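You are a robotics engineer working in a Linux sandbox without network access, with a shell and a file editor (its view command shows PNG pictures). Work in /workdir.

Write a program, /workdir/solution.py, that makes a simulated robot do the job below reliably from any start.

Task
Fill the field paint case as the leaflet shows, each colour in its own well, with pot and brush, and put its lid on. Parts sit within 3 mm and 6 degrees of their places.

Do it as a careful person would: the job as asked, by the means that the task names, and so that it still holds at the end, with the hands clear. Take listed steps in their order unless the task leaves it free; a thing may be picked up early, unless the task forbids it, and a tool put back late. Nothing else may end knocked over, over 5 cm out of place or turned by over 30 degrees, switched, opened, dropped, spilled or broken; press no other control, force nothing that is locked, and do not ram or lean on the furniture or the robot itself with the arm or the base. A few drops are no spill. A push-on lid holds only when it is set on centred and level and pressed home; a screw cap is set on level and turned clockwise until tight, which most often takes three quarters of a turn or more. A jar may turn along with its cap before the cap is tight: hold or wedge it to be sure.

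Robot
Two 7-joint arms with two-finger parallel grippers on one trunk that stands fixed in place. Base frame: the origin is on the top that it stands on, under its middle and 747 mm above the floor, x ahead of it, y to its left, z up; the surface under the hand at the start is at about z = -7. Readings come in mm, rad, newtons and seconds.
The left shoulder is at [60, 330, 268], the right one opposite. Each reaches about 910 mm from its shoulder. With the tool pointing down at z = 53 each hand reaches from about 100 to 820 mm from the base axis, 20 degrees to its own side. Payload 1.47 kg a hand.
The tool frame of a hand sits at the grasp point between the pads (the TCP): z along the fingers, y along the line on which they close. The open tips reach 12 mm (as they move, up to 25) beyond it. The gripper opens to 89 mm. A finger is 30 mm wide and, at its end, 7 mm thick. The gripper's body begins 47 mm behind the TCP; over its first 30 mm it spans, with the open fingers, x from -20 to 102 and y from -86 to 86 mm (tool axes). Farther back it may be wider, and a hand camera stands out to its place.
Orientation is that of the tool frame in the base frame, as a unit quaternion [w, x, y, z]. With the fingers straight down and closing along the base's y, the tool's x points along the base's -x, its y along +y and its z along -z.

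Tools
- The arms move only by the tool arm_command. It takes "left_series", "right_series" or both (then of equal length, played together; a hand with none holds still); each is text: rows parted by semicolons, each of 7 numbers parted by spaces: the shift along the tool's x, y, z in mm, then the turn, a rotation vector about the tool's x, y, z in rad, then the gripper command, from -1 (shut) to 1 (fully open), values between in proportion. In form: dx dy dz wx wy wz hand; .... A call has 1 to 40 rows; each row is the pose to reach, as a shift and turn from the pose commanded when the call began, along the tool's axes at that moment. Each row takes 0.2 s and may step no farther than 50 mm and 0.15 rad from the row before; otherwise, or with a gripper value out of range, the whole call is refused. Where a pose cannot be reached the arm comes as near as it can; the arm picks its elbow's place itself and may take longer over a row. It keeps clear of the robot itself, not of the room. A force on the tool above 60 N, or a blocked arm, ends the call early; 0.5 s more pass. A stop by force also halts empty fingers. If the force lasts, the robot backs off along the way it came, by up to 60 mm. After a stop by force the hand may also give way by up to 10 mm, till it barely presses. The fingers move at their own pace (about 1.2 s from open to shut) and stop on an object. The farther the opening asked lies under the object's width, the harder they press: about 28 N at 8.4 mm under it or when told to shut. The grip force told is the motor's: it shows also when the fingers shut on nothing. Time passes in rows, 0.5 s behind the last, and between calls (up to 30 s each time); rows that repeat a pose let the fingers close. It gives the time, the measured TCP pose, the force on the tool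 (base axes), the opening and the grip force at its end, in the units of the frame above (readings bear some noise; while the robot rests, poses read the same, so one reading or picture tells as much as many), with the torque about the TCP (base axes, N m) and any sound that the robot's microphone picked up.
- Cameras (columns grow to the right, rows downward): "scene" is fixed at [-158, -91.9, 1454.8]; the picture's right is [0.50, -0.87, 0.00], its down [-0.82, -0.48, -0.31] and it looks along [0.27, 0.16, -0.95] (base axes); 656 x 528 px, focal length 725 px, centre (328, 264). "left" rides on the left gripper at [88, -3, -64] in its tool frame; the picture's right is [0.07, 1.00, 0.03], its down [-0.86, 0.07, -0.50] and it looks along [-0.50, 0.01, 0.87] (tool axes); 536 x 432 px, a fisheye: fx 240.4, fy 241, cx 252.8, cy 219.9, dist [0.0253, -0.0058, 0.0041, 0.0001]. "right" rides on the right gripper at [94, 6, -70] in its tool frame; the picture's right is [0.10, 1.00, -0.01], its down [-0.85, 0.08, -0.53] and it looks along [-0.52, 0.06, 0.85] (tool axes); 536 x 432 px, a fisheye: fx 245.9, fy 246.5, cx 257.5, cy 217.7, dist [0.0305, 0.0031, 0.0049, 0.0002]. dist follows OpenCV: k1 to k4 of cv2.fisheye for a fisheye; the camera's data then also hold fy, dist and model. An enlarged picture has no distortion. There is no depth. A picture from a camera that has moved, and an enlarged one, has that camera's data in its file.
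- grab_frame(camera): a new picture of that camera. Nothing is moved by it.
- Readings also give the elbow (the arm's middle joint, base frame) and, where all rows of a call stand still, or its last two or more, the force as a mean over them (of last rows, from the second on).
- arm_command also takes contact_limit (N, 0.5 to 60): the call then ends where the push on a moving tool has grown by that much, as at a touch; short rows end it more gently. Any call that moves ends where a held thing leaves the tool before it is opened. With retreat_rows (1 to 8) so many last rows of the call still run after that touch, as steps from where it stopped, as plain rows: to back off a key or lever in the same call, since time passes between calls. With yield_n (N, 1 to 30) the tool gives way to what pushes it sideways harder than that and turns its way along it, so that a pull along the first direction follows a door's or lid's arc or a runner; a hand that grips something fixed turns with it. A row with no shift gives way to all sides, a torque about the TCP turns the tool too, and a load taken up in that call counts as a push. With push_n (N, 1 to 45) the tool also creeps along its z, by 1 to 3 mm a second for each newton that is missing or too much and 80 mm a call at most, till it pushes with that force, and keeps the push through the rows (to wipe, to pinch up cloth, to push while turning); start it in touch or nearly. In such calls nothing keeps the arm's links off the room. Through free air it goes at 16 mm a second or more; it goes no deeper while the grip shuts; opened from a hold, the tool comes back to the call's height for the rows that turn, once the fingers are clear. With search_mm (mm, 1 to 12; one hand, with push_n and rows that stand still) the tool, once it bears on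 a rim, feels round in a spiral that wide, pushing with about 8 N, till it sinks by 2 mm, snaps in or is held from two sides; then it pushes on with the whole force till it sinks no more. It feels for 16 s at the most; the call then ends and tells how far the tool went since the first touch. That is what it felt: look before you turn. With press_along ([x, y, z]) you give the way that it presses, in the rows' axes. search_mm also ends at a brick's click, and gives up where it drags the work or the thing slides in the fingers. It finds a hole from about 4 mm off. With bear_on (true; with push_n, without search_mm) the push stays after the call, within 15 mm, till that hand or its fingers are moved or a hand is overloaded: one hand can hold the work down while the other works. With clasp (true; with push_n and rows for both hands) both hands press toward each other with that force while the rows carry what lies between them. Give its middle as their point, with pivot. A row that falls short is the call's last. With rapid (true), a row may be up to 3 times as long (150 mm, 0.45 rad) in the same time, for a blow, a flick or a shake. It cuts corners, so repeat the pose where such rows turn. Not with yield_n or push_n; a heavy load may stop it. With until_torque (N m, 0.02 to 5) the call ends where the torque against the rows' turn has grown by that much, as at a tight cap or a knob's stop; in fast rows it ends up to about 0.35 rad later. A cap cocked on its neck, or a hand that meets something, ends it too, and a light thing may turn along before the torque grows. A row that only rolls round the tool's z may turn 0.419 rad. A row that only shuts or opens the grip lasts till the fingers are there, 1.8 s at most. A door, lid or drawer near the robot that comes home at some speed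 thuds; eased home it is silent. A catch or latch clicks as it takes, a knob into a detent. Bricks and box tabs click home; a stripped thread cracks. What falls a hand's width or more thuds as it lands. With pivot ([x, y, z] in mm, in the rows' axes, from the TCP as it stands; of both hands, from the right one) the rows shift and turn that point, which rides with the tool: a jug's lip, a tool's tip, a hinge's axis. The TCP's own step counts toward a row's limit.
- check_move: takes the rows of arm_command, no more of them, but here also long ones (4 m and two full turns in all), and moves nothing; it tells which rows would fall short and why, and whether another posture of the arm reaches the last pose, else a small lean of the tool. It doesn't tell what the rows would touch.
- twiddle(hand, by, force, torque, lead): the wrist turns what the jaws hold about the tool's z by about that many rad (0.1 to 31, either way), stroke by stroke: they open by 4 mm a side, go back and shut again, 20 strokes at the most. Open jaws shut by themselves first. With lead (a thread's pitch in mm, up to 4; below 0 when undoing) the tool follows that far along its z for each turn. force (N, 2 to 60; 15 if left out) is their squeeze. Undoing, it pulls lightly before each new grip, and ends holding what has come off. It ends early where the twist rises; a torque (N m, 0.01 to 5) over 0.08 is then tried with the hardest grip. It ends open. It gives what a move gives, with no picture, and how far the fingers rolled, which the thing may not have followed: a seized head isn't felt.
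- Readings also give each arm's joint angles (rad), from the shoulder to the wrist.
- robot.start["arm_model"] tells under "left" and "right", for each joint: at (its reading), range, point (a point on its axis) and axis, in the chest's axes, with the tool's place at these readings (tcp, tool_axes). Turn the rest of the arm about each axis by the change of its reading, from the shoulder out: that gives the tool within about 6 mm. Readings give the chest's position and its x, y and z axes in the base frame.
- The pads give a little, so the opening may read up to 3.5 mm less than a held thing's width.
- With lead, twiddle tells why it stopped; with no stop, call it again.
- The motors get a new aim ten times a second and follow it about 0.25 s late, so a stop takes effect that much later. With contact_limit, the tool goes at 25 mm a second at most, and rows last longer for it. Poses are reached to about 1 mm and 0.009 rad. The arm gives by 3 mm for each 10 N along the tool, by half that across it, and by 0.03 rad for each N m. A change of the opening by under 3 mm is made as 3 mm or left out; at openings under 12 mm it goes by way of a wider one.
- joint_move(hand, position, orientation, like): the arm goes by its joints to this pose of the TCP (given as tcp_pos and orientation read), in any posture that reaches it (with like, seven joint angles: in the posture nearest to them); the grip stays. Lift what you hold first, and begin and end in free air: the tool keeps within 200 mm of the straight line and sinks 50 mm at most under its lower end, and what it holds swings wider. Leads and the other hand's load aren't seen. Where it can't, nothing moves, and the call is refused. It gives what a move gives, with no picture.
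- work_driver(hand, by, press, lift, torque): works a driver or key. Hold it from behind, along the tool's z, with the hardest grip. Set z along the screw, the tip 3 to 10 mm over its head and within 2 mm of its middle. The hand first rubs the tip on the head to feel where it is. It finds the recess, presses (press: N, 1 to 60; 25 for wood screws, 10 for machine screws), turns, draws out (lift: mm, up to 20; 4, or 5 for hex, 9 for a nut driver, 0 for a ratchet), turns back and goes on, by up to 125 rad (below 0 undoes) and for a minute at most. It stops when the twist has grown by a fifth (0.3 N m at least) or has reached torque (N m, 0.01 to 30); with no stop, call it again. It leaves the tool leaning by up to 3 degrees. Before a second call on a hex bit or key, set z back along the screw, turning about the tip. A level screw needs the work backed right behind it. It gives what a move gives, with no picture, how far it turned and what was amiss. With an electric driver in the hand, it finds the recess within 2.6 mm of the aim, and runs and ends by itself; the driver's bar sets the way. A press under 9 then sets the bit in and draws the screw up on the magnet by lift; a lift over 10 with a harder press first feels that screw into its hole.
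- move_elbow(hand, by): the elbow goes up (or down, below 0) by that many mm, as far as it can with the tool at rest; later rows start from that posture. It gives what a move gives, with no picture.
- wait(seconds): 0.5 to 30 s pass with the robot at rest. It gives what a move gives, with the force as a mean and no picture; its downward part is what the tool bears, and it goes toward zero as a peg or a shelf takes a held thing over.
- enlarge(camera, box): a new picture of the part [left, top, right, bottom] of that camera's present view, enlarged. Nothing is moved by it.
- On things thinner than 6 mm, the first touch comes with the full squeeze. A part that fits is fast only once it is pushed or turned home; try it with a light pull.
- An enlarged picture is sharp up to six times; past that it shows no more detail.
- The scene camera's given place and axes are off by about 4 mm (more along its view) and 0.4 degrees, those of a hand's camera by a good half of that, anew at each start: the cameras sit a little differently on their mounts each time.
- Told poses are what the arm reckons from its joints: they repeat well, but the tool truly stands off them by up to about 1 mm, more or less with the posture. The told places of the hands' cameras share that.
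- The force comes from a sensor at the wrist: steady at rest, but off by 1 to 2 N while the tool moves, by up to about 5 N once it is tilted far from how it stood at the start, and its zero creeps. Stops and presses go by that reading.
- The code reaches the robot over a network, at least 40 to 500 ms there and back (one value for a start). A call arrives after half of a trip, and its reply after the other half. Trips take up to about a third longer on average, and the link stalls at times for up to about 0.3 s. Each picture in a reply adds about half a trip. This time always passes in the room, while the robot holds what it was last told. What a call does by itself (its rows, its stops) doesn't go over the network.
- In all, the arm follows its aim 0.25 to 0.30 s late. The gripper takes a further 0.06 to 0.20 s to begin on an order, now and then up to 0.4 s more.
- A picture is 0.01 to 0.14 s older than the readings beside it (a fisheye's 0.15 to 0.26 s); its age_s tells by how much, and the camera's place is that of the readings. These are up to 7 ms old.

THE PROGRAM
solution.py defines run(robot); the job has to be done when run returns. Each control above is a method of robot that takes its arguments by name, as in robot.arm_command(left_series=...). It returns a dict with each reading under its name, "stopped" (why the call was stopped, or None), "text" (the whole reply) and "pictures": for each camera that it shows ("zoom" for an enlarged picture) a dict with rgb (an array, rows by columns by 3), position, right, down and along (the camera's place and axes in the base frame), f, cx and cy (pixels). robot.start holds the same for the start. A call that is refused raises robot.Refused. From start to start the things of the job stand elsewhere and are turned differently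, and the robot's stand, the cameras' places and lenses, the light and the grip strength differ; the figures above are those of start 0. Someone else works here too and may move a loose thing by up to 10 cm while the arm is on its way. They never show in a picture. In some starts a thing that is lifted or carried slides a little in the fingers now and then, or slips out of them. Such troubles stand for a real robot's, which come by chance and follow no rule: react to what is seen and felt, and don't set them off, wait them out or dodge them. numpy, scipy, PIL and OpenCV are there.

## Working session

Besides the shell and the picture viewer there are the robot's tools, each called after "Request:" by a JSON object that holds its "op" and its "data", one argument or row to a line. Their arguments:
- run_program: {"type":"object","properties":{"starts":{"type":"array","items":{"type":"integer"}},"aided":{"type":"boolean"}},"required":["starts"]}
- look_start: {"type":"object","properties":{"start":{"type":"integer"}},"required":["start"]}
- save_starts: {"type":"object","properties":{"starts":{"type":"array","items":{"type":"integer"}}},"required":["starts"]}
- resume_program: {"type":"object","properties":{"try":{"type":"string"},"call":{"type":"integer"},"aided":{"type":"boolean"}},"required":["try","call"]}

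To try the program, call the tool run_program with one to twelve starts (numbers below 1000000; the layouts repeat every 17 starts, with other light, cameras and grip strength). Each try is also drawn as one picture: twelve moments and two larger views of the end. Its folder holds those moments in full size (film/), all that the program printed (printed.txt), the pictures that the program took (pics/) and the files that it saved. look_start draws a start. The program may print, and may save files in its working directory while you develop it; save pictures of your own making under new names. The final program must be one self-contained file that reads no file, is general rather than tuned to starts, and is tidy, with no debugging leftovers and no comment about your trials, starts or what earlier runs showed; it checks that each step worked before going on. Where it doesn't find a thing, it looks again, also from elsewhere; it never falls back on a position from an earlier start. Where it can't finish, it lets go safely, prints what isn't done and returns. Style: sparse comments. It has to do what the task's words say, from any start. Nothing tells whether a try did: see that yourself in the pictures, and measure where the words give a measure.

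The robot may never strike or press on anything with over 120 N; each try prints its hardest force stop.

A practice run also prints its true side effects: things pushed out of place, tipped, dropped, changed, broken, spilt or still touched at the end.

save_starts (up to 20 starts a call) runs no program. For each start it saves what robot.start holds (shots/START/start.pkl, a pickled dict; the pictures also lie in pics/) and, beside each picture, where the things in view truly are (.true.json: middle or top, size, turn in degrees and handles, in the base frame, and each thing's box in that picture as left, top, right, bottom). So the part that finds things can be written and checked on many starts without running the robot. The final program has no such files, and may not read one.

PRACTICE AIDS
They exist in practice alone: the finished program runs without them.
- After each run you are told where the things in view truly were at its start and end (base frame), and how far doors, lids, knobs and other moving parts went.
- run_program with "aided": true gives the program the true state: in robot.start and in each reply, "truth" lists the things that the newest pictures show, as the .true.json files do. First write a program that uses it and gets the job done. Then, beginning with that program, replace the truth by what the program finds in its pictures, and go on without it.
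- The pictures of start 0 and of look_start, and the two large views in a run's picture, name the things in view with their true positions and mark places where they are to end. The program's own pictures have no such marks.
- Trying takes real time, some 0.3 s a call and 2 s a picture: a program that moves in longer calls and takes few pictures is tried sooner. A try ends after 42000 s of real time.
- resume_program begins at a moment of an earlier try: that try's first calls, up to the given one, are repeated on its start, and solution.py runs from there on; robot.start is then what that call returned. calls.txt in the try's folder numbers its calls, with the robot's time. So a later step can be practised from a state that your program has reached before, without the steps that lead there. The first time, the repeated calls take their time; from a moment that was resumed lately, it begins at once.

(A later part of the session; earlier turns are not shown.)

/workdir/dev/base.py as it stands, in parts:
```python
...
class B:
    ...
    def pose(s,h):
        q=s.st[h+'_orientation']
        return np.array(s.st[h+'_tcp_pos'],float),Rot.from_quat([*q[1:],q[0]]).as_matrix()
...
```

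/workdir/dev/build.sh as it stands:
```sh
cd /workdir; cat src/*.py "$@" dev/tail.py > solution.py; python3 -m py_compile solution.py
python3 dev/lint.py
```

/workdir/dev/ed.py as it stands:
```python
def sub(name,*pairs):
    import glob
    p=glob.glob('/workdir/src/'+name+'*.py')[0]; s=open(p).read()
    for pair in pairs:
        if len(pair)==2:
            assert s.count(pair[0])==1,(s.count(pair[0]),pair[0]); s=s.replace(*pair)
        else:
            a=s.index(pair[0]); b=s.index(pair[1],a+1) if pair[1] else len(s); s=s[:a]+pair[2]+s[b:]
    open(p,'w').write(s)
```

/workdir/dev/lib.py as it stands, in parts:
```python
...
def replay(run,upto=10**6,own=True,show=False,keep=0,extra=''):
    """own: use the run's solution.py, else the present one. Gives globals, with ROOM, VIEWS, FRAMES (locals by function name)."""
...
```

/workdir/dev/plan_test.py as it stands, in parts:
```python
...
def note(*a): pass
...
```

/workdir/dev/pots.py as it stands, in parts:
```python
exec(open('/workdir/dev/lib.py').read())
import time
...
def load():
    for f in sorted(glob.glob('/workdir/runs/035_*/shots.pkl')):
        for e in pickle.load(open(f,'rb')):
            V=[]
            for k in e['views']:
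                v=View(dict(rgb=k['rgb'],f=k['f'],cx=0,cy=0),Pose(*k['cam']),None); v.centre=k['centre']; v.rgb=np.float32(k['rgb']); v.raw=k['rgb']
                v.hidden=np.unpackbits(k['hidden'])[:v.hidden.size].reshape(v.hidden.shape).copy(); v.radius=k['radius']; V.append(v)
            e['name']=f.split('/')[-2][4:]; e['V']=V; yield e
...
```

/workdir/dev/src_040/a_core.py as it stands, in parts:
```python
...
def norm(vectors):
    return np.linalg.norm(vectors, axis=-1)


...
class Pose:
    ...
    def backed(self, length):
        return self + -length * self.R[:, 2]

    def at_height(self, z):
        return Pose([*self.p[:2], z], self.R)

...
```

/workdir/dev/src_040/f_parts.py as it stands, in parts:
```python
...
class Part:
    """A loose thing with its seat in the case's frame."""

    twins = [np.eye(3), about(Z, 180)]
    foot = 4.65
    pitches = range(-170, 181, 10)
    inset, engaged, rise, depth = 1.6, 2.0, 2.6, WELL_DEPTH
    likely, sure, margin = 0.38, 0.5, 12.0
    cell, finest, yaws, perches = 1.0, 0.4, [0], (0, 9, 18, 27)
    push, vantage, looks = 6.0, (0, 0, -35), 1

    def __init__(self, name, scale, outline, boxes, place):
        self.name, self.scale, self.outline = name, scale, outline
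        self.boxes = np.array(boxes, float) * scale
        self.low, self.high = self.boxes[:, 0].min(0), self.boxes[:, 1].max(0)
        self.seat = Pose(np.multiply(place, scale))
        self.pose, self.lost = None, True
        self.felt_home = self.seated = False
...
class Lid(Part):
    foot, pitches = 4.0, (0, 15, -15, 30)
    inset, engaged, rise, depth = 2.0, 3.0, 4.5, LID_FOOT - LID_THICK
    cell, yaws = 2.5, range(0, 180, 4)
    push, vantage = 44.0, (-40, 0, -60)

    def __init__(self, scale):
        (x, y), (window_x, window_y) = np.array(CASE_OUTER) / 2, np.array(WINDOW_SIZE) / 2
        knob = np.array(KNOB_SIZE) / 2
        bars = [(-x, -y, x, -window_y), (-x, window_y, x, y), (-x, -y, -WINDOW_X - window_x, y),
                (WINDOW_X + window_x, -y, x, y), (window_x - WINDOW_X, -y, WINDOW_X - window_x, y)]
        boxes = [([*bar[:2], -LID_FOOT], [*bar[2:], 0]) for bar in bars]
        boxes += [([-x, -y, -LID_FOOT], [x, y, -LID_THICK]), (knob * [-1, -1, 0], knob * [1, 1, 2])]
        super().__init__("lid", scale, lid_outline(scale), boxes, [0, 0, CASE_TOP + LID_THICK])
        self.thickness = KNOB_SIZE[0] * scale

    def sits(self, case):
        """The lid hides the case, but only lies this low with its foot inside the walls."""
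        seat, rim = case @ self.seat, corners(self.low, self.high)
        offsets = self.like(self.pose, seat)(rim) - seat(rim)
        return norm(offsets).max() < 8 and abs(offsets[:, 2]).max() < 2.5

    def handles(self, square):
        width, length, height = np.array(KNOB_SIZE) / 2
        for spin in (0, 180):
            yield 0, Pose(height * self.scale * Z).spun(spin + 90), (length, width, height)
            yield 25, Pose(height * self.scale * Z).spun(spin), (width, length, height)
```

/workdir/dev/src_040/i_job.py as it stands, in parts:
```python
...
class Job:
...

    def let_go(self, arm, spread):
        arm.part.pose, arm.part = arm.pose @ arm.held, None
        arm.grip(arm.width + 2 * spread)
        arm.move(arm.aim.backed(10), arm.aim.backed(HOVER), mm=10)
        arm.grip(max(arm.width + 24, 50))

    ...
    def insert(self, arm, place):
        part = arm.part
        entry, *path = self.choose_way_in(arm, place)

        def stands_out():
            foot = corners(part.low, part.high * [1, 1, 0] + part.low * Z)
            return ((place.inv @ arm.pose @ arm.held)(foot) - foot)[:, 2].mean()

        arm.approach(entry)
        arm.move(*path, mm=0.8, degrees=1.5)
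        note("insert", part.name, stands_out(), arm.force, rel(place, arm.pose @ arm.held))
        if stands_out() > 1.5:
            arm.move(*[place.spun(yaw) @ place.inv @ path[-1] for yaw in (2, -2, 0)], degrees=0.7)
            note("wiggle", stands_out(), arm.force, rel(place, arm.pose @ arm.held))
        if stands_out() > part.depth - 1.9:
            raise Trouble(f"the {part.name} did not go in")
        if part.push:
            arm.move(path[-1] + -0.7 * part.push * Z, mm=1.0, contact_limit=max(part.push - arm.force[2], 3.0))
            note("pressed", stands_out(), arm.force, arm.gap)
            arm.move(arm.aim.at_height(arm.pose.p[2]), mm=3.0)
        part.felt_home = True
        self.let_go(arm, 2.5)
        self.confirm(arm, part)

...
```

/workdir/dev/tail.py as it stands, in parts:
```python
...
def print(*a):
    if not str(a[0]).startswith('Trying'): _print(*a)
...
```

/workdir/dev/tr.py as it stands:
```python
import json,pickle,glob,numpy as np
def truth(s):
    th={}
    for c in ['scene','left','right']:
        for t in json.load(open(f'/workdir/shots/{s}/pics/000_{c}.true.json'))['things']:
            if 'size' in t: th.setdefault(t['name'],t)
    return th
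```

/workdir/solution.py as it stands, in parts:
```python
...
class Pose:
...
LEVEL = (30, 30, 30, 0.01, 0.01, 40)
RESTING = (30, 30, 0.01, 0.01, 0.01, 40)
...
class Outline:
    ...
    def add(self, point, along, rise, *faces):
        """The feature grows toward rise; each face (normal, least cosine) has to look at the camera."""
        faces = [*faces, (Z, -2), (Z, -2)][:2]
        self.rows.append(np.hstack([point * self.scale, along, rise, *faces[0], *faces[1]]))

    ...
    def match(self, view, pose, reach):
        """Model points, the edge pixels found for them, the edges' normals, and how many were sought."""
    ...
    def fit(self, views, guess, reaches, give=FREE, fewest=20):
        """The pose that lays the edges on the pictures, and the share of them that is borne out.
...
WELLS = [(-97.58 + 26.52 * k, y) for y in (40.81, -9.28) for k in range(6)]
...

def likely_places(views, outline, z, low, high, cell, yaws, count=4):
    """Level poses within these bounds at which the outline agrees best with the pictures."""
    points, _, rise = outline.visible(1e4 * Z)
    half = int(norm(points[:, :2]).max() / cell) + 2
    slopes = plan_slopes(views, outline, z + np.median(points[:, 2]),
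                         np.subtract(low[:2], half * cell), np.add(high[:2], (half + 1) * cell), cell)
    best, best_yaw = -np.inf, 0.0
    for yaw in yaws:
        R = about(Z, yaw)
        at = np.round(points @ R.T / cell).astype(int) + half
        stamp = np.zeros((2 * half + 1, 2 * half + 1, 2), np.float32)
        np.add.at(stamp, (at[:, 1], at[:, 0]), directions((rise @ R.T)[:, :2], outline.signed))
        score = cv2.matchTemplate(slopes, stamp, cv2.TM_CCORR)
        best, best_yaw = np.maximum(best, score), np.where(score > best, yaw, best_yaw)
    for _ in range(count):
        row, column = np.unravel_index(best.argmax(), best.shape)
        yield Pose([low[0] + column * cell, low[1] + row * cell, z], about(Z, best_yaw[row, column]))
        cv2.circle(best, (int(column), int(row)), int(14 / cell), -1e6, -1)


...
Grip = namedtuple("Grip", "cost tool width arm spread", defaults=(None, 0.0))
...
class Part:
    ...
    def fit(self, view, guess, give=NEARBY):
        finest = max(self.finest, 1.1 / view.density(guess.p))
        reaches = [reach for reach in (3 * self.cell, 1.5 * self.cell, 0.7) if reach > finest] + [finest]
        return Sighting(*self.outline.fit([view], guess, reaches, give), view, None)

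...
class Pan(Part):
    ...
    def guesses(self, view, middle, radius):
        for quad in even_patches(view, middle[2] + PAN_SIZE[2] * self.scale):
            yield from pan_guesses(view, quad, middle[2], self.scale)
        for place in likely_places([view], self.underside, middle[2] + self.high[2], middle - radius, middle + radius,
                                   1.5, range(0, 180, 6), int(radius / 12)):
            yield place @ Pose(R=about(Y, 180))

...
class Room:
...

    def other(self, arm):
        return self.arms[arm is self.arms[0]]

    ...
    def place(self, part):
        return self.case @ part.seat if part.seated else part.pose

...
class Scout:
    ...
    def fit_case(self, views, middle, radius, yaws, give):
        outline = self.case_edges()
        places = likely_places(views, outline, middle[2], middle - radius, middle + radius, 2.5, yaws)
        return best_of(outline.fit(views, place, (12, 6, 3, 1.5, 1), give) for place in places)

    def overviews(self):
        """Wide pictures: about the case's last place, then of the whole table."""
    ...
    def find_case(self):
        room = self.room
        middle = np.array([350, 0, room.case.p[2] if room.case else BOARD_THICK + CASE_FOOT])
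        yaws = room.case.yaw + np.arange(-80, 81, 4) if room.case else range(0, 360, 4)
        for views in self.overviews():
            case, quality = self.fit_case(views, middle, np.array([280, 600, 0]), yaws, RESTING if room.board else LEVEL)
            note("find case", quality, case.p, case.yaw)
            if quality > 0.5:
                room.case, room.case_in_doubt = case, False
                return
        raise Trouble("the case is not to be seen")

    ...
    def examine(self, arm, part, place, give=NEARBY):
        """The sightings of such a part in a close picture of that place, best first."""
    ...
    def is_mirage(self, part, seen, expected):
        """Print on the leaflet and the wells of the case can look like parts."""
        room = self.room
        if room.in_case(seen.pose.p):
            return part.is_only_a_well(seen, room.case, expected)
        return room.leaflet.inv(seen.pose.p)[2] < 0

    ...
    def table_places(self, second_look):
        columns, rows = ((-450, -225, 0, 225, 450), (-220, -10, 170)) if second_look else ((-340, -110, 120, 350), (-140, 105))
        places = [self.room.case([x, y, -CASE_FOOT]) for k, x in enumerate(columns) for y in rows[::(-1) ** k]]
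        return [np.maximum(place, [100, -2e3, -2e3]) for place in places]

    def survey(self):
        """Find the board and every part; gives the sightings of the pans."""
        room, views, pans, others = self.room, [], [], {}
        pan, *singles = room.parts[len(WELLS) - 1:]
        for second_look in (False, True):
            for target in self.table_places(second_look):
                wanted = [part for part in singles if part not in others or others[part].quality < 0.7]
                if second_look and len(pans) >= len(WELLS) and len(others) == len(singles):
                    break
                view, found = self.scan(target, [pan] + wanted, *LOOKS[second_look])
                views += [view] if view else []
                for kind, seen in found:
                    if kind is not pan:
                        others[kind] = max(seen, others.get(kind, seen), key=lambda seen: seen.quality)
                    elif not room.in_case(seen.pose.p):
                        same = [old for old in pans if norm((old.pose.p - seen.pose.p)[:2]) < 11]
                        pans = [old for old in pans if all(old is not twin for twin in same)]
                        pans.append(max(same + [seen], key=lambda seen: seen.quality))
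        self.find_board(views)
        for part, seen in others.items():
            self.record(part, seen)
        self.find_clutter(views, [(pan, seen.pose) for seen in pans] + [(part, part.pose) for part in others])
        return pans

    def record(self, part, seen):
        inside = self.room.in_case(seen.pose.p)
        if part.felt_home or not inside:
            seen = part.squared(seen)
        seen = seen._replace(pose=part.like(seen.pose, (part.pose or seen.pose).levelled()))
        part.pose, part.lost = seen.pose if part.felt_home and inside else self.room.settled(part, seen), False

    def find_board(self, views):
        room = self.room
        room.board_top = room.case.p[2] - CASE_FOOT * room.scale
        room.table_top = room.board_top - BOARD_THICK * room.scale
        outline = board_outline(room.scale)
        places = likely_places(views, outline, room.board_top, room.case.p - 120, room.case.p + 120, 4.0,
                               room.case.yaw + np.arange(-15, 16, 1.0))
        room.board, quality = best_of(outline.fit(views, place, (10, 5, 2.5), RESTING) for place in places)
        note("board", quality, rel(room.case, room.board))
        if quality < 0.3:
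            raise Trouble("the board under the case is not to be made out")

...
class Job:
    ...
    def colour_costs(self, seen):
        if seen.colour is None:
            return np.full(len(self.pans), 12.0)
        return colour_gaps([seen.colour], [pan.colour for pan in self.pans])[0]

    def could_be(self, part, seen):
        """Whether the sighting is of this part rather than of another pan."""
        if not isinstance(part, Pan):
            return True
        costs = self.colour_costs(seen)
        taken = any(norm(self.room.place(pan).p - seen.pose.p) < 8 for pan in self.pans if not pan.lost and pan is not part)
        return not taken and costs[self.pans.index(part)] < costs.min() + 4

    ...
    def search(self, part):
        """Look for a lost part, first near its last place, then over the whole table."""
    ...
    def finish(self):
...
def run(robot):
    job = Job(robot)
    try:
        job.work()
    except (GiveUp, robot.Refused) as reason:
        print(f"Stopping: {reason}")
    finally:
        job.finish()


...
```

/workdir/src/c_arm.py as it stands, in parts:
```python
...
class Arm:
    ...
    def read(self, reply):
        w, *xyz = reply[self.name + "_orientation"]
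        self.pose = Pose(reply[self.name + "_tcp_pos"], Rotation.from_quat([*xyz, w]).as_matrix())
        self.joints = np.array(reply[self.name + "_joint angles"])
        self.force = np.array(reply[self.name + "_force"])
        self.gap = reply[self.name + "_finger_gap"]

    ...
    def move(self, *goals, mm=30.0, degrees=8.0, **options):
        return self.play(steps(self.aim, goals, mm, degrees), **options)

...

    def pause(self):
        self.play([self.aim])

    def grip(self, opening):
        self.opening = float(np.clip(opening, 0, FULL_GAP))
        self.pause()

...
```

```bash
cd /workdir; grep -n "KNOB_SIZE\|WINDOW_X\|LID_FOOT" src/d_shapes.py | head -5; cat > /tmp/t5.py <<'E'
import pickle,glob,numpy as np,sys
for run in sorted(glob.glob('runs/040_*')):
    st,log=pickle.load(open(run+'/log.pkl','rb'))
    last=None; out=[]
    for i,l in enumerate(log):
        if isinstance(l[2],str): continue
        for t in l[2].get('truth') or []:
            if t['name']=='field paint case':
                c=np.array(t.get('centre') or t.get('middle'))
                if last is None: first=c
                elif np.linalg.norm(c-last)>1.9: out.append((i+1,tuple(map(int,c-last))))
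                last=c
    print(run,last-first,out)
E
python3 /tmp/t5.py; cat dev/p.sh
```

```text
18:LID_THICK, LID_FOOT = 4.3, 10.0
19:WINDOW_SIZE, WINDOW_X = (92.95, 127.15), 62.48
20:KNOB_SIZE = (15.1, 41.35, 19.0)
47:        outline.wall(rectangle(WINDOW_SIZE, (side * WINDOW_X, 0), 5, 3), -1, 1, -0.5, 0)
runs/040_start46 [1. 1. 0.] []
runs/040_start47 [2. 0. 0.] []
runs/040_start48 [1. 1. 0.] []
runs/040_start49 [ 0. -1.  0.] []
runs/040_start50 [ 2. -1.  0.] [(541, (1, -2, 0))]
runs/040_start51 [3. 1. 0.] [(348, (-1, 2, 0)), (519, (0, 2, 0)), (650, (1, -2, 0)), (683, (1, -2, 0)), (811, (0, 3, 0))]
runs/040_start52 [ 3. -1.  0.] [(346, (0, 2, 0)), (452, (-1, -2, 0)), (500, (0, 2, 0))]
runs/040_start53 [1. 2. 0.] []
runs/040_start54 [3. 5. 0.] [(186, (0, 2, 0)), (253, (-1, -2, 0)), (286, (-1, 2, 0)), (289, (2, 1, 0)), (371, (-2, 1, -1)), (500, (-1, 2, 0)), (729, (2, -1, 0))]
runs/040_start55 [0. 0. 0.] []
runs/040_start56 [ 8. -4.  0.] [(258, (-1, 2, 0)), (422, (2, 0, 0))]
runs/040_start57 [1. 0. 0.] []
# p.sh RUN START from to count [pattern]
awk -v a=$3 -v b=$4 '{n=substr($1,2)+0; if(n>=a&&n<=b) print}' /workdir/runs/0$1_start$2/notes.txt | grep -v " case \|forced" | grep "${6:-.}" | sed 's/ t[0-9]* / /; s/  */ /g; s/\(\.[0-9]\)[0-9]\([] ]\)/\1\2/g; s/TROUBLE/T/' | cut -c1-125 | head -$5; echo
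```

```bash
cd /workdir; python3 - <<'E'
exec(open('/workdir/dev/ed.py').read())
sub('c',("""    def pause(self):""","""    def press(self, force):
        \"\"\"Press down with this force, then ease off.\"\"\"
        if force:
            self.move(self.aim + -0.7 * force * Z, mm=1.0, contact_limit=max(force - self.force[2], 3.0))
            note("pressed", force, self.pose.p[2], self.force, self.gap)
            self.move(self.aim.at_height(self.pose.p[2]), mm=3.0)

    def pause(self):"""))
sub('i',("""        if part.push:
            arm.move(path[-1] + -0.7 * part.push * Z, mm=1.0, contact_limit=max(part.push - arm.force[2], 3.0))
            note("pressed", stands_out(), arm.force, arm.gap)
            arm.move(arm.aim.at_height(arm.pose.p[2]), mm=3.0)
        part.felt_home = True
        self.let_go(arm, 2.5)
""","""        arm.press(part.push)
        part.felt_home = True
        self.let_go(arm, 2.5, part.push_of_tips)
"""),
("""    def let_go(self, arm, spread):""","""    def let_go(self, arm, spread, push=0.0):"""),
("""        arm.grip(arm.width + 2 * spread)
        arm.move(arm.aim.backed(10)""","""        arm.grip(arm.width + 2 * spread)
        arm.press(push)
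        arm.move(arm.aim.backed(10)"""))
sub('f',("""    push, vantage, looks = 6.0, (0, 0, -35), 1""","""    push, push_of_tips = 6.0, 0.0
    vantage, looks = (0, 0, -35), 1"""),
("""    push, vantage = 44.0, (-40, 0, -60)""","""    push_of_tips, vantage = 44.0, (-40, 0, -60)"""))
E
cat src/a_core.py src/d_shapes.py; sed -n 123,200p src/e_find.py; tail -4 src/g_room.py
```

```text
"""Fill the field paint case as its leaflet shows and put the lid on.

Lengths are in mm. Shapes are nominal; their common scale is measured on the case.
"""
import itertools
from collections import Counter, namedtuple
from contextlib import suppress
from functools import cached_property

import cv2
import numpy as np
from scipy.optimize import least_squares, linear_sum_assignment
from scipy.spatial.transform import Rotation

X, Y, Z = np.eye(3)
FINGERS_DOWN = np.diag([-1.0, 1.0, -1.0])
FULL_GAP = 88.8


class Trouble(Exception):
    """A step did not work, and may be tried again."""


class Bump(Trouble):
    """A hand has met something where nothing was known."""


class Cramped(Trouble):
    """The fingers have no room around a part."""


class GiveUp(Exception):
    """Trying the same step again is of no use."""


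# ---------------------------------------------------------------- geometry

def turn(vector):
    return cv2.Rodrigues(np.asarray(vector, float))[0]


def about(axis, degrees):
    return turn(axis * np.radians(degrees))


def turn_vector(matrix):
    return Rotation.from_matrix(matrix).as_rotvec()


def norm(vectors):
    return np.linalg.norm(vectors, axis=-1)


def unit(vectors):
    return vectors / np.maximum(norm(vectors), 1e-9)[..., None]


def wrap(degrees):
    return (degrees + 180) % 360 - 180


def bearing(vector):
    return np.degrees(np.arctan2(vector[1], vector[0]))


def grid(*values):
    return np.array(list(itertools.product(*values)), float)


def corners(low, high):
    return grid(*zip(low, high))


class Pose:
    def __init__(self, p=(0, 0, 0), R=np.eye(3)):
        self.p, self.R = np.array(p, float), R

    def __call__(self, points):
        return np.asarray(points, float) @ self.R.T + self.p

    def __matmul__(self, other):
        return Pose(self(other.p), self.R @ other.R)

    def __add__(self, shift):
        return Pose(self.p + shift, self.R)

    @property
    def inv(self):
        return Pose(-self.p @ self.R, self.R.T)

    @property
    def yaw(self):
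        return bearing(self.R[:, 1]) - 90

    @property
    def tilt(self):
        return np.degrees(np.arccos(np.clip(self.R[2, 2], -1, 1)))

    def levelled(self):
        return Pose(self.p, about(Z, self.yaw))

    def spun(self, degrees):
        return Pose(self.p, self.R @ about(Z, degrees))

    def backed(self, length):
        return self + -length * self.R[:, 2]

    def at_height(self, z):
        return Pose([*self.p[:2], z], self.R)

    def apart(self, other):
        """Distance in mm and angle in degrees."""
        return norm(other.p - self.p), np.degrees(norm(turn_vector(self.R.T @ other.R)))

    def near(self, other, mm, degrees):
        length, angle = self.apart(other)
        return length <= mm and angle <= degrees

    def toward(self, other, part):
        return Pose(self.p + part * (other.p - self.p), self.R @ turn(part * turn_vector(self.R.T @ other.R)))


def steps(start, goals, mm=40.0, degrees=8.0):
    path = []
    for goal in goals:
        length, angle = start.apart(goal)
        count = max(1, int(np.ceil(max(length / mm, angle / degrees))))
        path += [start.toward(goal, (k + 1) / count) for k in range(count)]
        start = goal
    return path


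def tip_reach(gap):
    """How far the finger tips stand beyond the TCP; they swing on 55 mm links."""
    return np.sqrt(55.0 ** 2 - (35.5 - (FULL_GAP - gap) / 2) ** 2) - 30.0


def finger_boxes(gap, spread=0.0):
    """The room that the fingers take at this gap, and while each opens by spread."""
    tip, half = tip_reach(gap), gap / 2
    boxes = []
    for side in (-1, 1):
        for width, thick, back, front in ((15, 7, 8, 0), (15, 14, 38, 8), (16, 20, 52, 38), (17, 34, 75, 52)):
            inner, outer = sorted((side * half, side * (half + thick + spread)))
            boxes.append(([-width, inner, tip - back], [width, outer, tip - front]))
    return boxes


PALM_BOX = ([-24, -58, -80], [24, 58, -45])
HAND_BOXES = [PALM_BOX, ([-42, -62, -150], [42, 62, -78]), ([-48, -48, -290], [48, 48, -150]),
              ([70, -30, -108], [126, 30, -52]), ([30, -14, -138], [84, 14, -76])]


def blocks(boxes, pose=Pose()):
    """Boxes (low, high) of that frame, each as its middle, half size and three axes."""
    low, high = np.array(boxes, float).transpose(1, 0, 2)
    axes = np.tile(pose.R.T, (len(low), 1, 1))
    return np.concatenate([pose((low + high) / 2)[:, None], (high - low)[:, None] / 2, axes], 1)


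def round_boxes(radius, low, high):
    return [([-a * radius, -b * radius, low], [a * radius, b * radius, high])
            for a, b in ((1, 0.45), (0.8, 0.8), (0.45, 1))]


def clearance(first, second, most=20.0):
    """A lower bound on the distance between two sets of blocks; below 0 where they overlap."""
    def gaps(a, b, axes):
        extent = sum((abs(axes @ block[:, 2:].transpose(0, 2, 1)) * block[:, 1:2]).sum(2) for block in (a, b))
        return (abs((axes * (a[:, :1] - b[:, :1])).sum(2)) - extent).max(1)

    a, b = np.repeat(first, len(second), 0), np.tile(second, (len(first), 1, 1))
    by_faces = gaps(a, b, np.concatenate([a[:, 2:], b[:, 2:]], 1))
    close = by_faces < most
    a, b = a[close], b[close]
    by_edges = gaps(a, b, unit(np.cross(a[:, 2:, None], b[:, None, 2:]).reshape(-1, 9, 3) + 1e-6))
    return np.maximum(by_faces[close], by_edges).min(initial=most)


# ---------------------------------------------------------------- the shapes

# Case frame: origin on the white insert, x toward the pot's well, y toward the first row.
CASE_OUTER, CASE_INNER = (246.0, 155.2), (236.8, 146.0)
CASE_TOP, CASE_FOOT, WELL_DEPTH = 17.6, 8.7, 3.4
WELL_SIZE = (21.05, 32.2)
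WELLS = [(-97.58 + 26.52 * k, y) for y in (40.81, -9.28) for k in range(6)]
SLOT, SLOT_SIZE = (-31.56, -50.0), (125.2, 11.66)
POT_WELL = (84.24, 15.25)
BOARD_SIZE, BOARD_THICK = (757.0, 312.5), 10.5
# Pans, pot and brush have their origin in the middle; the brush's x runs to its tip.
PAN_SIZE, CAKE_SIZE = (20.8, 32.05, 11.85), (18.75, 29.95)
CHAMFER_TOP, BAND_LOW, BAND_HIGH, PAN_RIM = -3.9, -1.45, 4.0, 5.2
POT_RADIUS, POT_BORE, POT_HEIGHT = 18.9, 16.0, 20.0
BRUSH_SIZE, HANDLE_RADIUS = (124.2, 11.3, 11.3), 5.25
FERRULE, FERRULE_END, TUFT_RADIUS = 21.2, 42.6, 3.6
# Lid frame: origin on top of the frame, under the knob.
LID_THICK, LID_FOOT = 4.3, 10.0
WINDOW_SIZE, WINDOW_X = (92.95, 127.15), 62.48
KNOB_SIZE = (15.1, 41.35, 19.0)
# The leaflet's picture from above, and the sheet about its middle.
PLAN_SCALE, PRINT_PALENESS = 0.44, 1.25
SHEET_BOX = ([-360, -70, -150], [90, 270, 6])


def case_outline(scale, filled=()):
    """Filled holds the seats (their places) whose edges are covered."""
    outline = Outline("blue", scale)
    holes = {well: rectangle(WELL_SIZE, well, 4) for well in WELLS}
    holes[SLOT], holes[POT_WELL] = rectangle(SLOT_SIZE, SLOT, 4), circle(POT_RADIUS, POT_WELL)
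    for place, ring in holes.items():
        if all(norm(seat - place) > 5 for seat in filled):
            outline.wall(ring, -1, -1, -WELL_DEPTH, 0)
    for point, out in rectangle(CASE_INNER, step=7, trim=12):
        outline.level_edge(point, out, CASE_TOP, out, (out, -0.25))
        outline.level_edge(point, out, 0, out, (-out, 0.55))
    for point, out in rectangle(CASE_OUTER, step=5, trim=5):
        outline.level_edge(point, out, CASE_TOP, -out, (-out, 0))
        outline.level_edge(point, out, 1 - CASE_FOOT, -out, (out, 0))
    return outline


def lid_outline(scale):
    outline = Outline("blue", scale)
    outline.wall(rectangle(CASE_OUTER, step=5, trim=5), 1, -1, -LID_THICK, 0)
    for side in (-1, 1):
        outline.wall(rectangle(WINDOW_SIZE, (side * WINDOW_X, 0), 5, 3), -1, 1, -0.5, 0)
    return outline


def board_outline(scale):
    outline = Outline("warm", scale, 3.0)
    for point, out in rectangle(BOARD_SIZE, step=8, trim=5):
        outline.level_edge(point, out, 0, out)
    return outline


def pan_outline(scale):
    outline = Outline("white", scale, 4.0)
    half = np.array(PAN_SIZE) / 2
    bottom = 0.3 - half[2]
    for point, out in rectangle(CAKE_SIZE, step=2):
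        outline.level_edge(point, out, PAN_RIM, out, (Z, 0.2), (out, -0.3))
        outline.level_edge(point, out, PAN_RIM + 0.35, out, (Z + 0.75 * out, 0), (-out, 0.3))
        outline.level_edge(point, out, -half[2], -out, (-Z, 0.6), (out, 0.15))
        outline.level_edge(point, out, -half[2], -out, (-Z, 0.2), (0.5 * Z - out, 0))
    for point, out in rectangle(PAN_SIZE[:2], step=2):
        outline.level_edge(point - 0.05 * out, out, PAN_RIM, -out, (Z + 0.75 * out, 0), (-out, 0))
        outline.level_edge(point, out, PAN_RIM, -Z, (-Z, 0), (out, 0.4))
        outline.level_edge(point + 0.2 * out, out, BAND_HIGH, Z - out, (Z, 0.5), (out, 0))
        outline.level_edge(point + 0.2 * out, out, BAND_HIGH, Z, (-Z, -0.5), (out, 0.4))
        outline.level_edge(point + 0.2 * out, out, BAND_LOW, -Z, (Z, -0.5), (out, 0.3))
        outline.level_edge(point + 0.2 * out, out, BAND_LOW, -Z - out, (-Z, 0.5), (out, 0))
        outline.level_edge(point, out, bottom, Z, (Z, 0), (out, 0.6))
        outline.level_edge(point, out, CHAMFER_TOP, -out, (out - 0.5 * Z, 0), (-out, 0))
    for out, side in itertools.product((X, Y, -X, -Y), (-1, 1)):
        end = side * np.cross(Z, out)
        for z in np.linspace(bottom + 0.8, BAND_LOW - 0.8, 3):
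            outline.add((out + end) * half + z * Z, Z, -end, (out, 0.6), (-end, 0))
    return outline


def underside_outline(scale):
    outline = Outline("white", scale, 4.0)
    for point, out in rectangle(np.add(CAKE_SIZE, 1.0), step=2):
        outline.level_edge(point, out, PAN_SIZE[2] / 2, -out)
    return outline


def pot_outline(scale):
    outline = Outline("bright", scale, 2.5, signed=False)
    for radius in (POT_RADIUS, POT_BORE):
        for point, out in circle(radius, count=72):
            outline.level_edge(point, out, POT_HEIGHT / 2 - 0.7, out, (Z, 0.4))
    return outline


def whole_pot_outline(scale):
    outline = pot_outline(scale)
    for point, out in circle(POT_RADIUS, count=72):
        outline.level_edge(point, out, POT_HEIGHT / 2 - 0.3, out + Z, (-Z, -0.4), (out, 0))
        outline.level_edge(point, out, 0.5 - POT_HEIGHT / 2, out - Z, (out, 0))
        outline.level_edge(point, out, 0.5 - POT_HEIGHT / 2, out - Z, (-Z, 0.1), (-out, 0))
        for z in np.linspace(-8, 8, 12):
            outline.add(point + z * Z, Z, out, (out, -0.044), (-out, -0.044))
    return outline


def brush_outline(scale):
    """The red handle: its silhouette, its end and its border with the ferrule."""
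    outline = Outline("red", scale, 6.0)
    end, radius = BRUSH_SIZE[0] / 2, HANDLE_RADIUS
    for angle in range(0, 360, 10):
        out = about(X, angle) @ Z
        for x in np.arange(8 - end, FERRULE - 2, 1.5):
            outline.add(x * X + radius * out, X, -out, (out, -0.087), (-out, -0.087))
        outline.add(FERRULE * X + radius * out, np.cross(X, out), -X, (out, 0.55))
        outline.add(-end * X + 0.62 * radius * out, np.cross(X, out), X, (out, 0.55), (X, 0))
        outline.add(-end * X + 0.62 * radius * out, np.cross(X, out), X, (-out, 0.55), (-X, 0.5))
    return outline


def ferrule_outline(scale):
    outline = Outline("gold", scale, 4.0)
    for angle in range(0, 360, 10):
        out = about(X, angle) @ Z
        for x in np.arange(FERRULE + 2, FERRULE_END - 1, 1.5):
            radius = np.interp(x, (FERRULE + 11, FERRULE_END), (HANDLE_RADIUS, TUFT_RADIUS))
            outline.add(x * X + radius * out, X, -out, (out, -0.087), (-out, -0.087))
    for angle in range(0, 360, 4):
        out = about(X, angle) @ Z
        outline.add(FERRULE * X + HANDLE_RADIUS * out, np.cross(X, out), X, (out, 0.4))
        outline.add(FERRULE_END * X + TUFT_RADIUS * out, np.cross(X, out), -X, (out, 0.4))
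    return outline


def colour_gaps(first, second):
    """Squared differences between two lists of colours, each trait in units of its scatter.

    Gloss and shade leave the hue alone when it is taken in linear light.
    """
    def traits(colours):
        light = np.power(colours, 2.2)
        tint = light - light.mean(1, keepdims=True)
        return unit(tint), norm(tint) + 1e-3, np.min(colours, 1)

    (hue, strength, paleness), (other_hue, other_strength, other_paleness) = traits(first), traits(second)
    hue_scatter = 0.07 + 1e-3 / np.minimum(strength[:, None], other_strength) ** 2
    return ((norm(hue[:, None] - other_hue) / hue_scatter) ** 2
            + (np.log((strength[:, None] + 0.04) / (other_strength + 0.04)) / 0.3) ** 2
            + ((paleness[:, None] - other_paleness) / 0.12) ** 2)


def read_plan(view):
    """The leaflet's picture from above: the wells' colours, the brush's way round and the picture's pose."""
    frame = np.uint8(view.blue > 0.16 * view.rgb[..., 2] + np.median(view.blue[view.white > np.median(view.white)]) / 4)
    outer = np.float32([[-1, 1], [1, 1], [1, -1], [-1, -1]] * np.array(CASE_OUTER) / 2)
    found = []
    for contour in cv2.findContours(cv2.morphologyEx(frame, cv2.MORPH_CLOSE, np.ones((3, 3))),
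                                    cv2.RETR_LIST, cv2.CHAIN_APPROX_SIMPLE)[0]:
        quad = four_corners(contour) if cv2.contourArea(contour) > 6000 else None
        if quad is None or not view.shows(quad).all():
            continue
        for first in range(4):
            image = np.roll(quad if cv2.contourArea(quad, True) > 0 else quad[::-1], first, 0)
            mapping = cv2.getPerspectiveTransform(outer, image)

            def printed(xs, ys):
                places = grid(xs, ys).reshape(len(xs), len(ys), 2)
                return sample(view.rgb, cv2.perspectiveTransform(places, mapping))

            def tint(xs, ys):
                return printed(xs, ys) / np.maximum(printed(xs, [-36, -34, -32]).mean(1, keepdims=True), 1)

            columns = [np.array([c for c in x + np.linspace(-6, 6, 9) if abs(c) > 10]) for x, _ in WELLS]
            swatches = [tint(xs, y + np.linspace(-11, 11, 9)) for xs, (_, y) in zip(columns, WELLS)]
            colours = [np.median(swatch, (0, 1)) / PRINT_PALENESS for swatch in swatches]
            unevenness = np.mean([swatch.std(1).mean() for swatch in swatches])
            distinct = (colour_gaps(colours, colours) + np.eye(len(WELLS))).min() > 0.9
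            if distinct and unevenness < 0.03:
                ends = [tint(SLOT[0] + side * np.linspace(30, 52, 6), [SLOT[1]]).mean((0, 1)) for side in (-1, 1)]
                tip_to_pot = ends[0][0] / ends[0][1] > ends[1][0] / ends[1][1]
                _, spin, shift = cv2.solvePnP(np.c_[outer, np.zeros(4)] * PLAN_SCALE, (image - view.centre) / view.f,
                                              np.eye(3), None, flags=cv2.SOLVEPNP_IPPE)
                found.append(((colours, tip_to_pot, view.camera @ Pose(shift.ravel(), turn(spin))),
                              cv2.contourArea(quad)))
    return best_of(found)[0]


def calibrate(views, poses, mount, fitted_scale, scale):
    """The camera's true mount, the case's pose and (if not given) its scale, from several views of it."""
    outline, first = case_outline(fitted_scale), poses[0]
    matches = [outline.match(view, pose, 1.0)[:3] for view, pose in zip(views, poses)]

    def unpack(v):
        case = Pose(first.p + v[6:9], about(Z, first.yaw + v[9]))
        return mount @ Pose(v[:3], turn(v[3:6] / 100)), case, scale or 1 + v[10] / 100

    def misses(v):
        new_mount, case, size = unpack(v)
        rows = [((view.project(case(size / fitted_scale * points), view.tool @ new_mount) - pixels) * normals).sum(1)
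                / view.density(first.p) for view, (points, pixels, normals) in zip(views, matches)]
        return np.concatenate(rows + [0.4 * v[:3], 2 * v[3:6], 0.01 * v[6:]])

    result = least_squares(misses, np.zeros(11), loss="soft_l1", f_scale=0.2)
    return *unpack(result.x), np.percentile(abs(result.fun), 88)


                          key=lambda slant: abs(slant.tilt - 90))
        flattest = [max(slants.values(), key=lambda slant: abs(slant.R[2]).max()), slants[0]] * anyhow
        for slant in upright[:5:2] + sideways[:5:2] + flattest:
            yield from itertools.islice(self.landings(arm, part, held, width, slant), 4)
```

```bash
cd /workdir; python3 - <<'E'
exec(open('/workdir/dev/ed.py').read())
sub('i',("""    except (GiveUp, robot.Refused) as reason:
        print(f"Stopping: {reason}")
    finally:
        job.finish()""","""    except Exception as reason:
        print(f"Stopping: {reason}")
        note("STOPPING", __import__("traceback").format_exc())
    job.finish()"""))
E
cat > dev/final.py <<'E'
import glob,re,subprocess
text=''.join(open(f).read() for f in sorted(glob.glob('/workdir/src/*.py')))
lines=[l for l in text.split('\n') if not re.match(r'\s*note\(',l)]
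text='\n'.join(lines).rstrip('\n')+'\n'
assert 'note(' not in text and not re.search(r'\brel\(',text)
compile(text,'s','exec')
open('/workdir/solution.py','w').write(text)
E
python3 dev/final.py; cat dev/lint.py | head -30; awk 'length>120 {print FILENAME": "FNR": "length}' solution.py | wc -l; grep -v "note(" src/*.py | awk -F: '{f=$1; sub(/^[^:]*:/,""); if (length>120) print f": "$0}'; wc solution.py
```

```text
import ast,builtins,symtable,re,sys
s=open('/workdir/solution.py').read(); t=symtable.symtable(s,'s','exec'); G={x.get_name() for x in t.get_symbols() if x.is_assigned() or x.is_imported() or x.is_namespace()}|set(dir(builtins))|{'REC'}
def walk(t):
    for x in t.get_symbols():
        if x.is_global() and x.get_name() not in G: print('undefined',x.get_name(),'in',t.get_name())
    for c in t.get_children(): walk(c)
walk(t)
T=ast.parse(s); defs={n.name for n in ast.walk(T) if isinstance(n,ast.FunctionDef)}|{n.attr for n in ast.walk(T) if isinstance(n,ast.Attribute) and isinstance(n.ctx,ast.Store)}|{n.id for n in ast.walk(T) if isinstance(n,ast.Name) and isinstance(n.ctx,ast.Store)}
for n in ast.walk(T):
    if isinstance(n,ast.Attribute) and re.search(r'(self|arm|room|scout|part|planner|view)$',ast.unparse(n.value)) and n.attr not in defs: print('no attribute',ast.unparse(n))
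for d in defs:
    if len(re.findall(r'\b'+d+r'\b',s))==1 and not d.startswith('_'): print('unused',d)
14
src/f_parts.py:             yield from likely_places([view], self.outline, middle[2] + perch - self.low[2], middle - radius, middle + radius,
src/f_parts.py:         slips = [pads @ Pose([x, 0, z], about(Y, pitch)) @ pads.inv for x, z, pitch in grid((-5, 0, 5), (0, 4), (-15, 0, 15))]
src/f_parts.py:                     effort = cost + 30 * max(0.0, 0.6 - share) + 0.2 * abs(shift) + back + lean / 8 + square * abs(pitch)
src/f_parts.py:         for place in likely_places(views, self.outline, middle[2] + self.high[2], middle - radius, middle + radius, 2.0, [0], 5):
src/f_parts.py:         pose, quality = self.outline.fit([seen.view for seen in sightings], Pose(middle, best.pose.R), (8, 4, self.finest))
src/g_room.py:         return self.sideways(pivots).max() < limit and joints[1] > min(-1.15, arm.joints[1] - 0.02) and pivots[5, 2] > 130
src/g_room.py:         sideways = sorted((slant for slant in slants.values() if part.pose.tilt > 120 and abs(slant.tilt - 90) < 12 + slack),
src/h_scout.py:             case, quality = self.fit_case(views, middle, np.array([280, 600, 0]), yaws, RESTING if room.board else LEVEL)
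src/h_scout.py:                 if seen.quality > kind.likely and min(apart, default=99) > 8 and not self.is_mirage(kind, seen, seen.pose):
src/h_scout.py:         columns, rows = ((-450, -225, 0, 225, 450), (-220, -10, 170)) if second_look else ((-340, -110, 120, 350), (-140, 105))
src/i_job.py:         costs = np.array([np.minimum(self.colour_costs(seen), 40) - 20 * seen.quality for seen in sightings]).reshape(-1, len(WELLS))
src/i_job.py:         taken = any(norm(self.room.place(pan).p - seen.pose.p) < 8 for pan in self.pans if not pan.lost and pan is not part)
src/i_job.py:         return next((seen for seen in self.scout.examine(arm, part, part.pose, give) if self.could_be(part, seen)), None)
src/i_job.py:         first, second = (sorted(scout.table_places(again), key=lambda place: norm(place - last)) for again in (False, True))
  2151  12192 105325 solution.py
```

```bash
cd /workdir; python3 - <<'E'
exec(open('/workdir/dev/ed.py').read())
sub('f',("""            yield from likely_places([view], self.outline, middle[2] + perch - self.low[2], middle - radius, middle + radius,
                                     self.cell, self.yaws, 1 if perch else 3)""",
"""            yield from likely_places([view], self.outline, middle + (perch - self.low[2]) * Z, radius,
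                                     self.cell, self.yaws, 1 if perch else 3)"""),
("""        for place in likely_places([view], self.underside, middle[2] + self.high[2], middle - radius, middle + radius,
                                   1.5,""","""        for place in likely_places([view], self.underside, middle + self.high * Z, radius,
                                   1.5,"""),
("""likely_places(views, self.outline, middle[2] + self.high[2], middle - radius, middle + radius, 2.0, [0], 5)""",
"""likely_places(views, self.outline, middle + self.high * Z, radius, 2.0, [0], 5)"""),
("""@ pads.inv for x, z, pitch in""","""@ pads.inv
                 for x, z, pitch in"""),
("""                    effort = cost + 30 * max(0.0, 0.6 - share) + 0.2 * abs(shift) + back + lean / 8 + square * abs(pitch)
                    yield Grip(effort,""","""                    effort = 30 * max(0.0, 0.6 - share) + 0.2 * abs(shift) + back + lean / 8 + square * abs(pitch)
                    yield Grip(cost + effort,"""),
("""        pose, quality = self.outline.fit([seen.view for seen in sightings], Pose(""","""        views = [seen.view for seen in sightings]
        pose, quality = self.outline.fit(views, Pose("""))
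sub('e',("""def likely_places(views, outline, z, low, high, cell, yaws, count=4):
    \"\"\"Level poses within these bounds at which the outline agrees best with the pictures.\"\"\"
""","""def likely_places(views, outline, middle, radius, cell, yaws, count=4):
    \"\"\"Level poses around the middle at which the outline agrees best with the pictures.\"\"\"
    low, high, z = middle - radius, middle + radius, middle[2]
"""),
("""                         np.subtract(low[:2], half * cell), np.add(high[:2], (half + 1) * cell), cell)""",
"""                         low - half * cell, high + (half + 1) * cell, cell)"""))
sub('g',("""        return self.sideways(pivots).max() < limit and joints[1] > min(-1.15, arm.joints[1] - 0.02) and pivots[5, 2] > 130""",
"""        leans_back = joints[1] < min(-1.15, arm.joints[1] - 0.02)
        return self.sideways(pivots).max() < limit and not leans_back and pivots[5, 2] > 130"""),
("""        sideways = sorted((slant for slant in slants.values() if part.pose.tilt > 120 and abs(slant.tilt - 90) < 12 + slack),
""","""        upside_down = part.pose.tilt > 120
        sideways = sorted((slant for slant in slants.values() if upside_down and abs(slant.tilt - 90) < 12 + slack),
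"""),
("""    def other(self, arm):""","""    @property
    def one_of_each_kind(self):
        return self.parts[len(WELLS) - 1:]

    def other(self, arm):"""))
sub('h',("""likely_places(views, outline, middle[2], middle - radius, middle + radius, 2.5, yaws)""","""likely_places(views, outline, middle, radius, 2.5, yaws)"""),
("""likely_places(views, outline, room.board_top, room.case.p - 120, room.case.p + 120, 4.0,""","""likely_places(views, outline, room.case.at_height(room.board_top).p, 120, 4.0,"""),
("""        for views in self.overviews():
            case, quality = self.fit_case(views, middle, np.array([280, 600, 0]), yaws, RESTING if room.board else LEVEL)""",
"""        for views in self.overviews():
            case, quality = self.fit_case(views, middle, [280, 600, 0], yaws, RESTING if room.board else LEVEL)"""),
("""                if seen.quality > kind.likely and min(apart, default=99) > 8 and not self.is_mirage(kind, seen, seen.pose):
""","""                unknown = min(apart, default=99) > 8
                if unknown and seen.quality > kind.likely and not self.is_mirage(kind, seen, seen.pose):
"""),
("""        columns, rows = ((-450, -225, 0, 225, 450), (-220, -10, 170)) if second_look else ((-340, -110, 120, 350), (-140, 105))
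""","""        columns = (-450, -225, 0, 225, 450) if second_look else (-340, -110, 120, 350)
        rows = (-220, -10, 170) if second_look else (-140, 105)
"""),
("""room.parts[len(WELLS) - 1:]""","""room.one_of_each_kind"""))
sub('i',("""room.parts[len(WELLS) - 1:]""","""room.one_of_each_kind"""),
("""        costs = np.array([np.minimum(self.colour_costs(seen), 40) - 20 * seen.quality for seen in sightings]).reshape(-1, len(WELLS))
        for found, number in zip(*linear_sum_assignment(costs)):
            pan, seen = self.pans[number], sightings[found]
            scout.record(pan, seen)
            note("assign", pan.name, pan.pose.p, pan.pose.tilt, seen.quality, seen.colour, pan.colour)
""","""        costs = [np.minimum(self.colour_costs(seen), 40) - 20 * seen.quality for seen in sightings]
        for found, number in zip(*linear_sum_assignment(np.reshape(costs, (-1, len(WELLS))))):
            scout.record(self.pans[number], sightings[found])
            note("assign", (pan := self.pans[number]).name, pan.pose.p, pan.pose.tilt, sightings[found].quality, sightings[found].colour, pan.colour)
"""),
("""        taken = any(norm(self.room.place(pan).p - seen.pose.p) < 8 for pan in self.pans if not pan.lost and pan is not part)
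""","""        others = [self.room.place(pan) for pan in self.pans if not pan.lost and pan is not part]
        taken = any(norm(other.p - seen.pose.p) < 8 for other in others)
"""),
("""        return next((seen for seen in self.scout.examine(arm, part, part.pose, give) if self.could_be(part, seen)), None)
""","""        sightings = self.scout.examine(arm, part, part.pose, give)
        return next((seen for seen in sightings if self.could_be(part, seen)), None)
"""),
("""        first, second = (sorted(scout.table_places(again), key=lambda place: norm(place - last)) for again in (False, True))
""","""        first, second = (sorted(scout.table_places(again), key=lambda place: norm(place - last))
                         for again in (False, True))
"""))
E
grep -n "likely_places(" src/*.py | cut -c1-170; python3 dev/final.py; python3 dev/lint.py; awk 'length>120' solution.py; sh dev/build.sh; cat > /tmp/t6.py <<'E'
exec(open('/workdir/dev/lib.py').read())
G=replay('runs/040_start53',own=False,keep=10**6)
E
python3 /tmp/t6.py | cut -c1-150
```

```text
src/e_find.py:28:def likely_places(views, outline, middle, radius, cell, yaws, count=4):
src/f_parts.py:40:            yield from likely_places([view], self.outline, middle + (perch - self.low[2]) * Z, radius,
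src/f_parts.py:129:        for place in likely_places([view], self.underside, middle + self.high * Z, radius,
src/f_parts.py:180:        for place in likely_places(views, self.outline, middle + self.high * Z, radius, 2.0, [0], 5):
src/h_scout.py:76:        places = likely_places(views, outline, middle, radius, 2.5, yaws)
src/h_scout.py:282:        places = likely_places(views, outline, room.case.at_height(room.board_top).p, 120, 4.0,
unused run
Trying again: the pan 3 is not where it was
Trying again: the pan 9 lies otherwise than it seemed
Trying again: stopped in row 6 (left hand): the held thing left the tool; the commanded pose is now the measured one
Trying again: the right hand fell short
diverged at 846: enlarge vs check_move
```

```bash
cd /workdir; cp -r src dev/src_041
```

```text
(no output)
```

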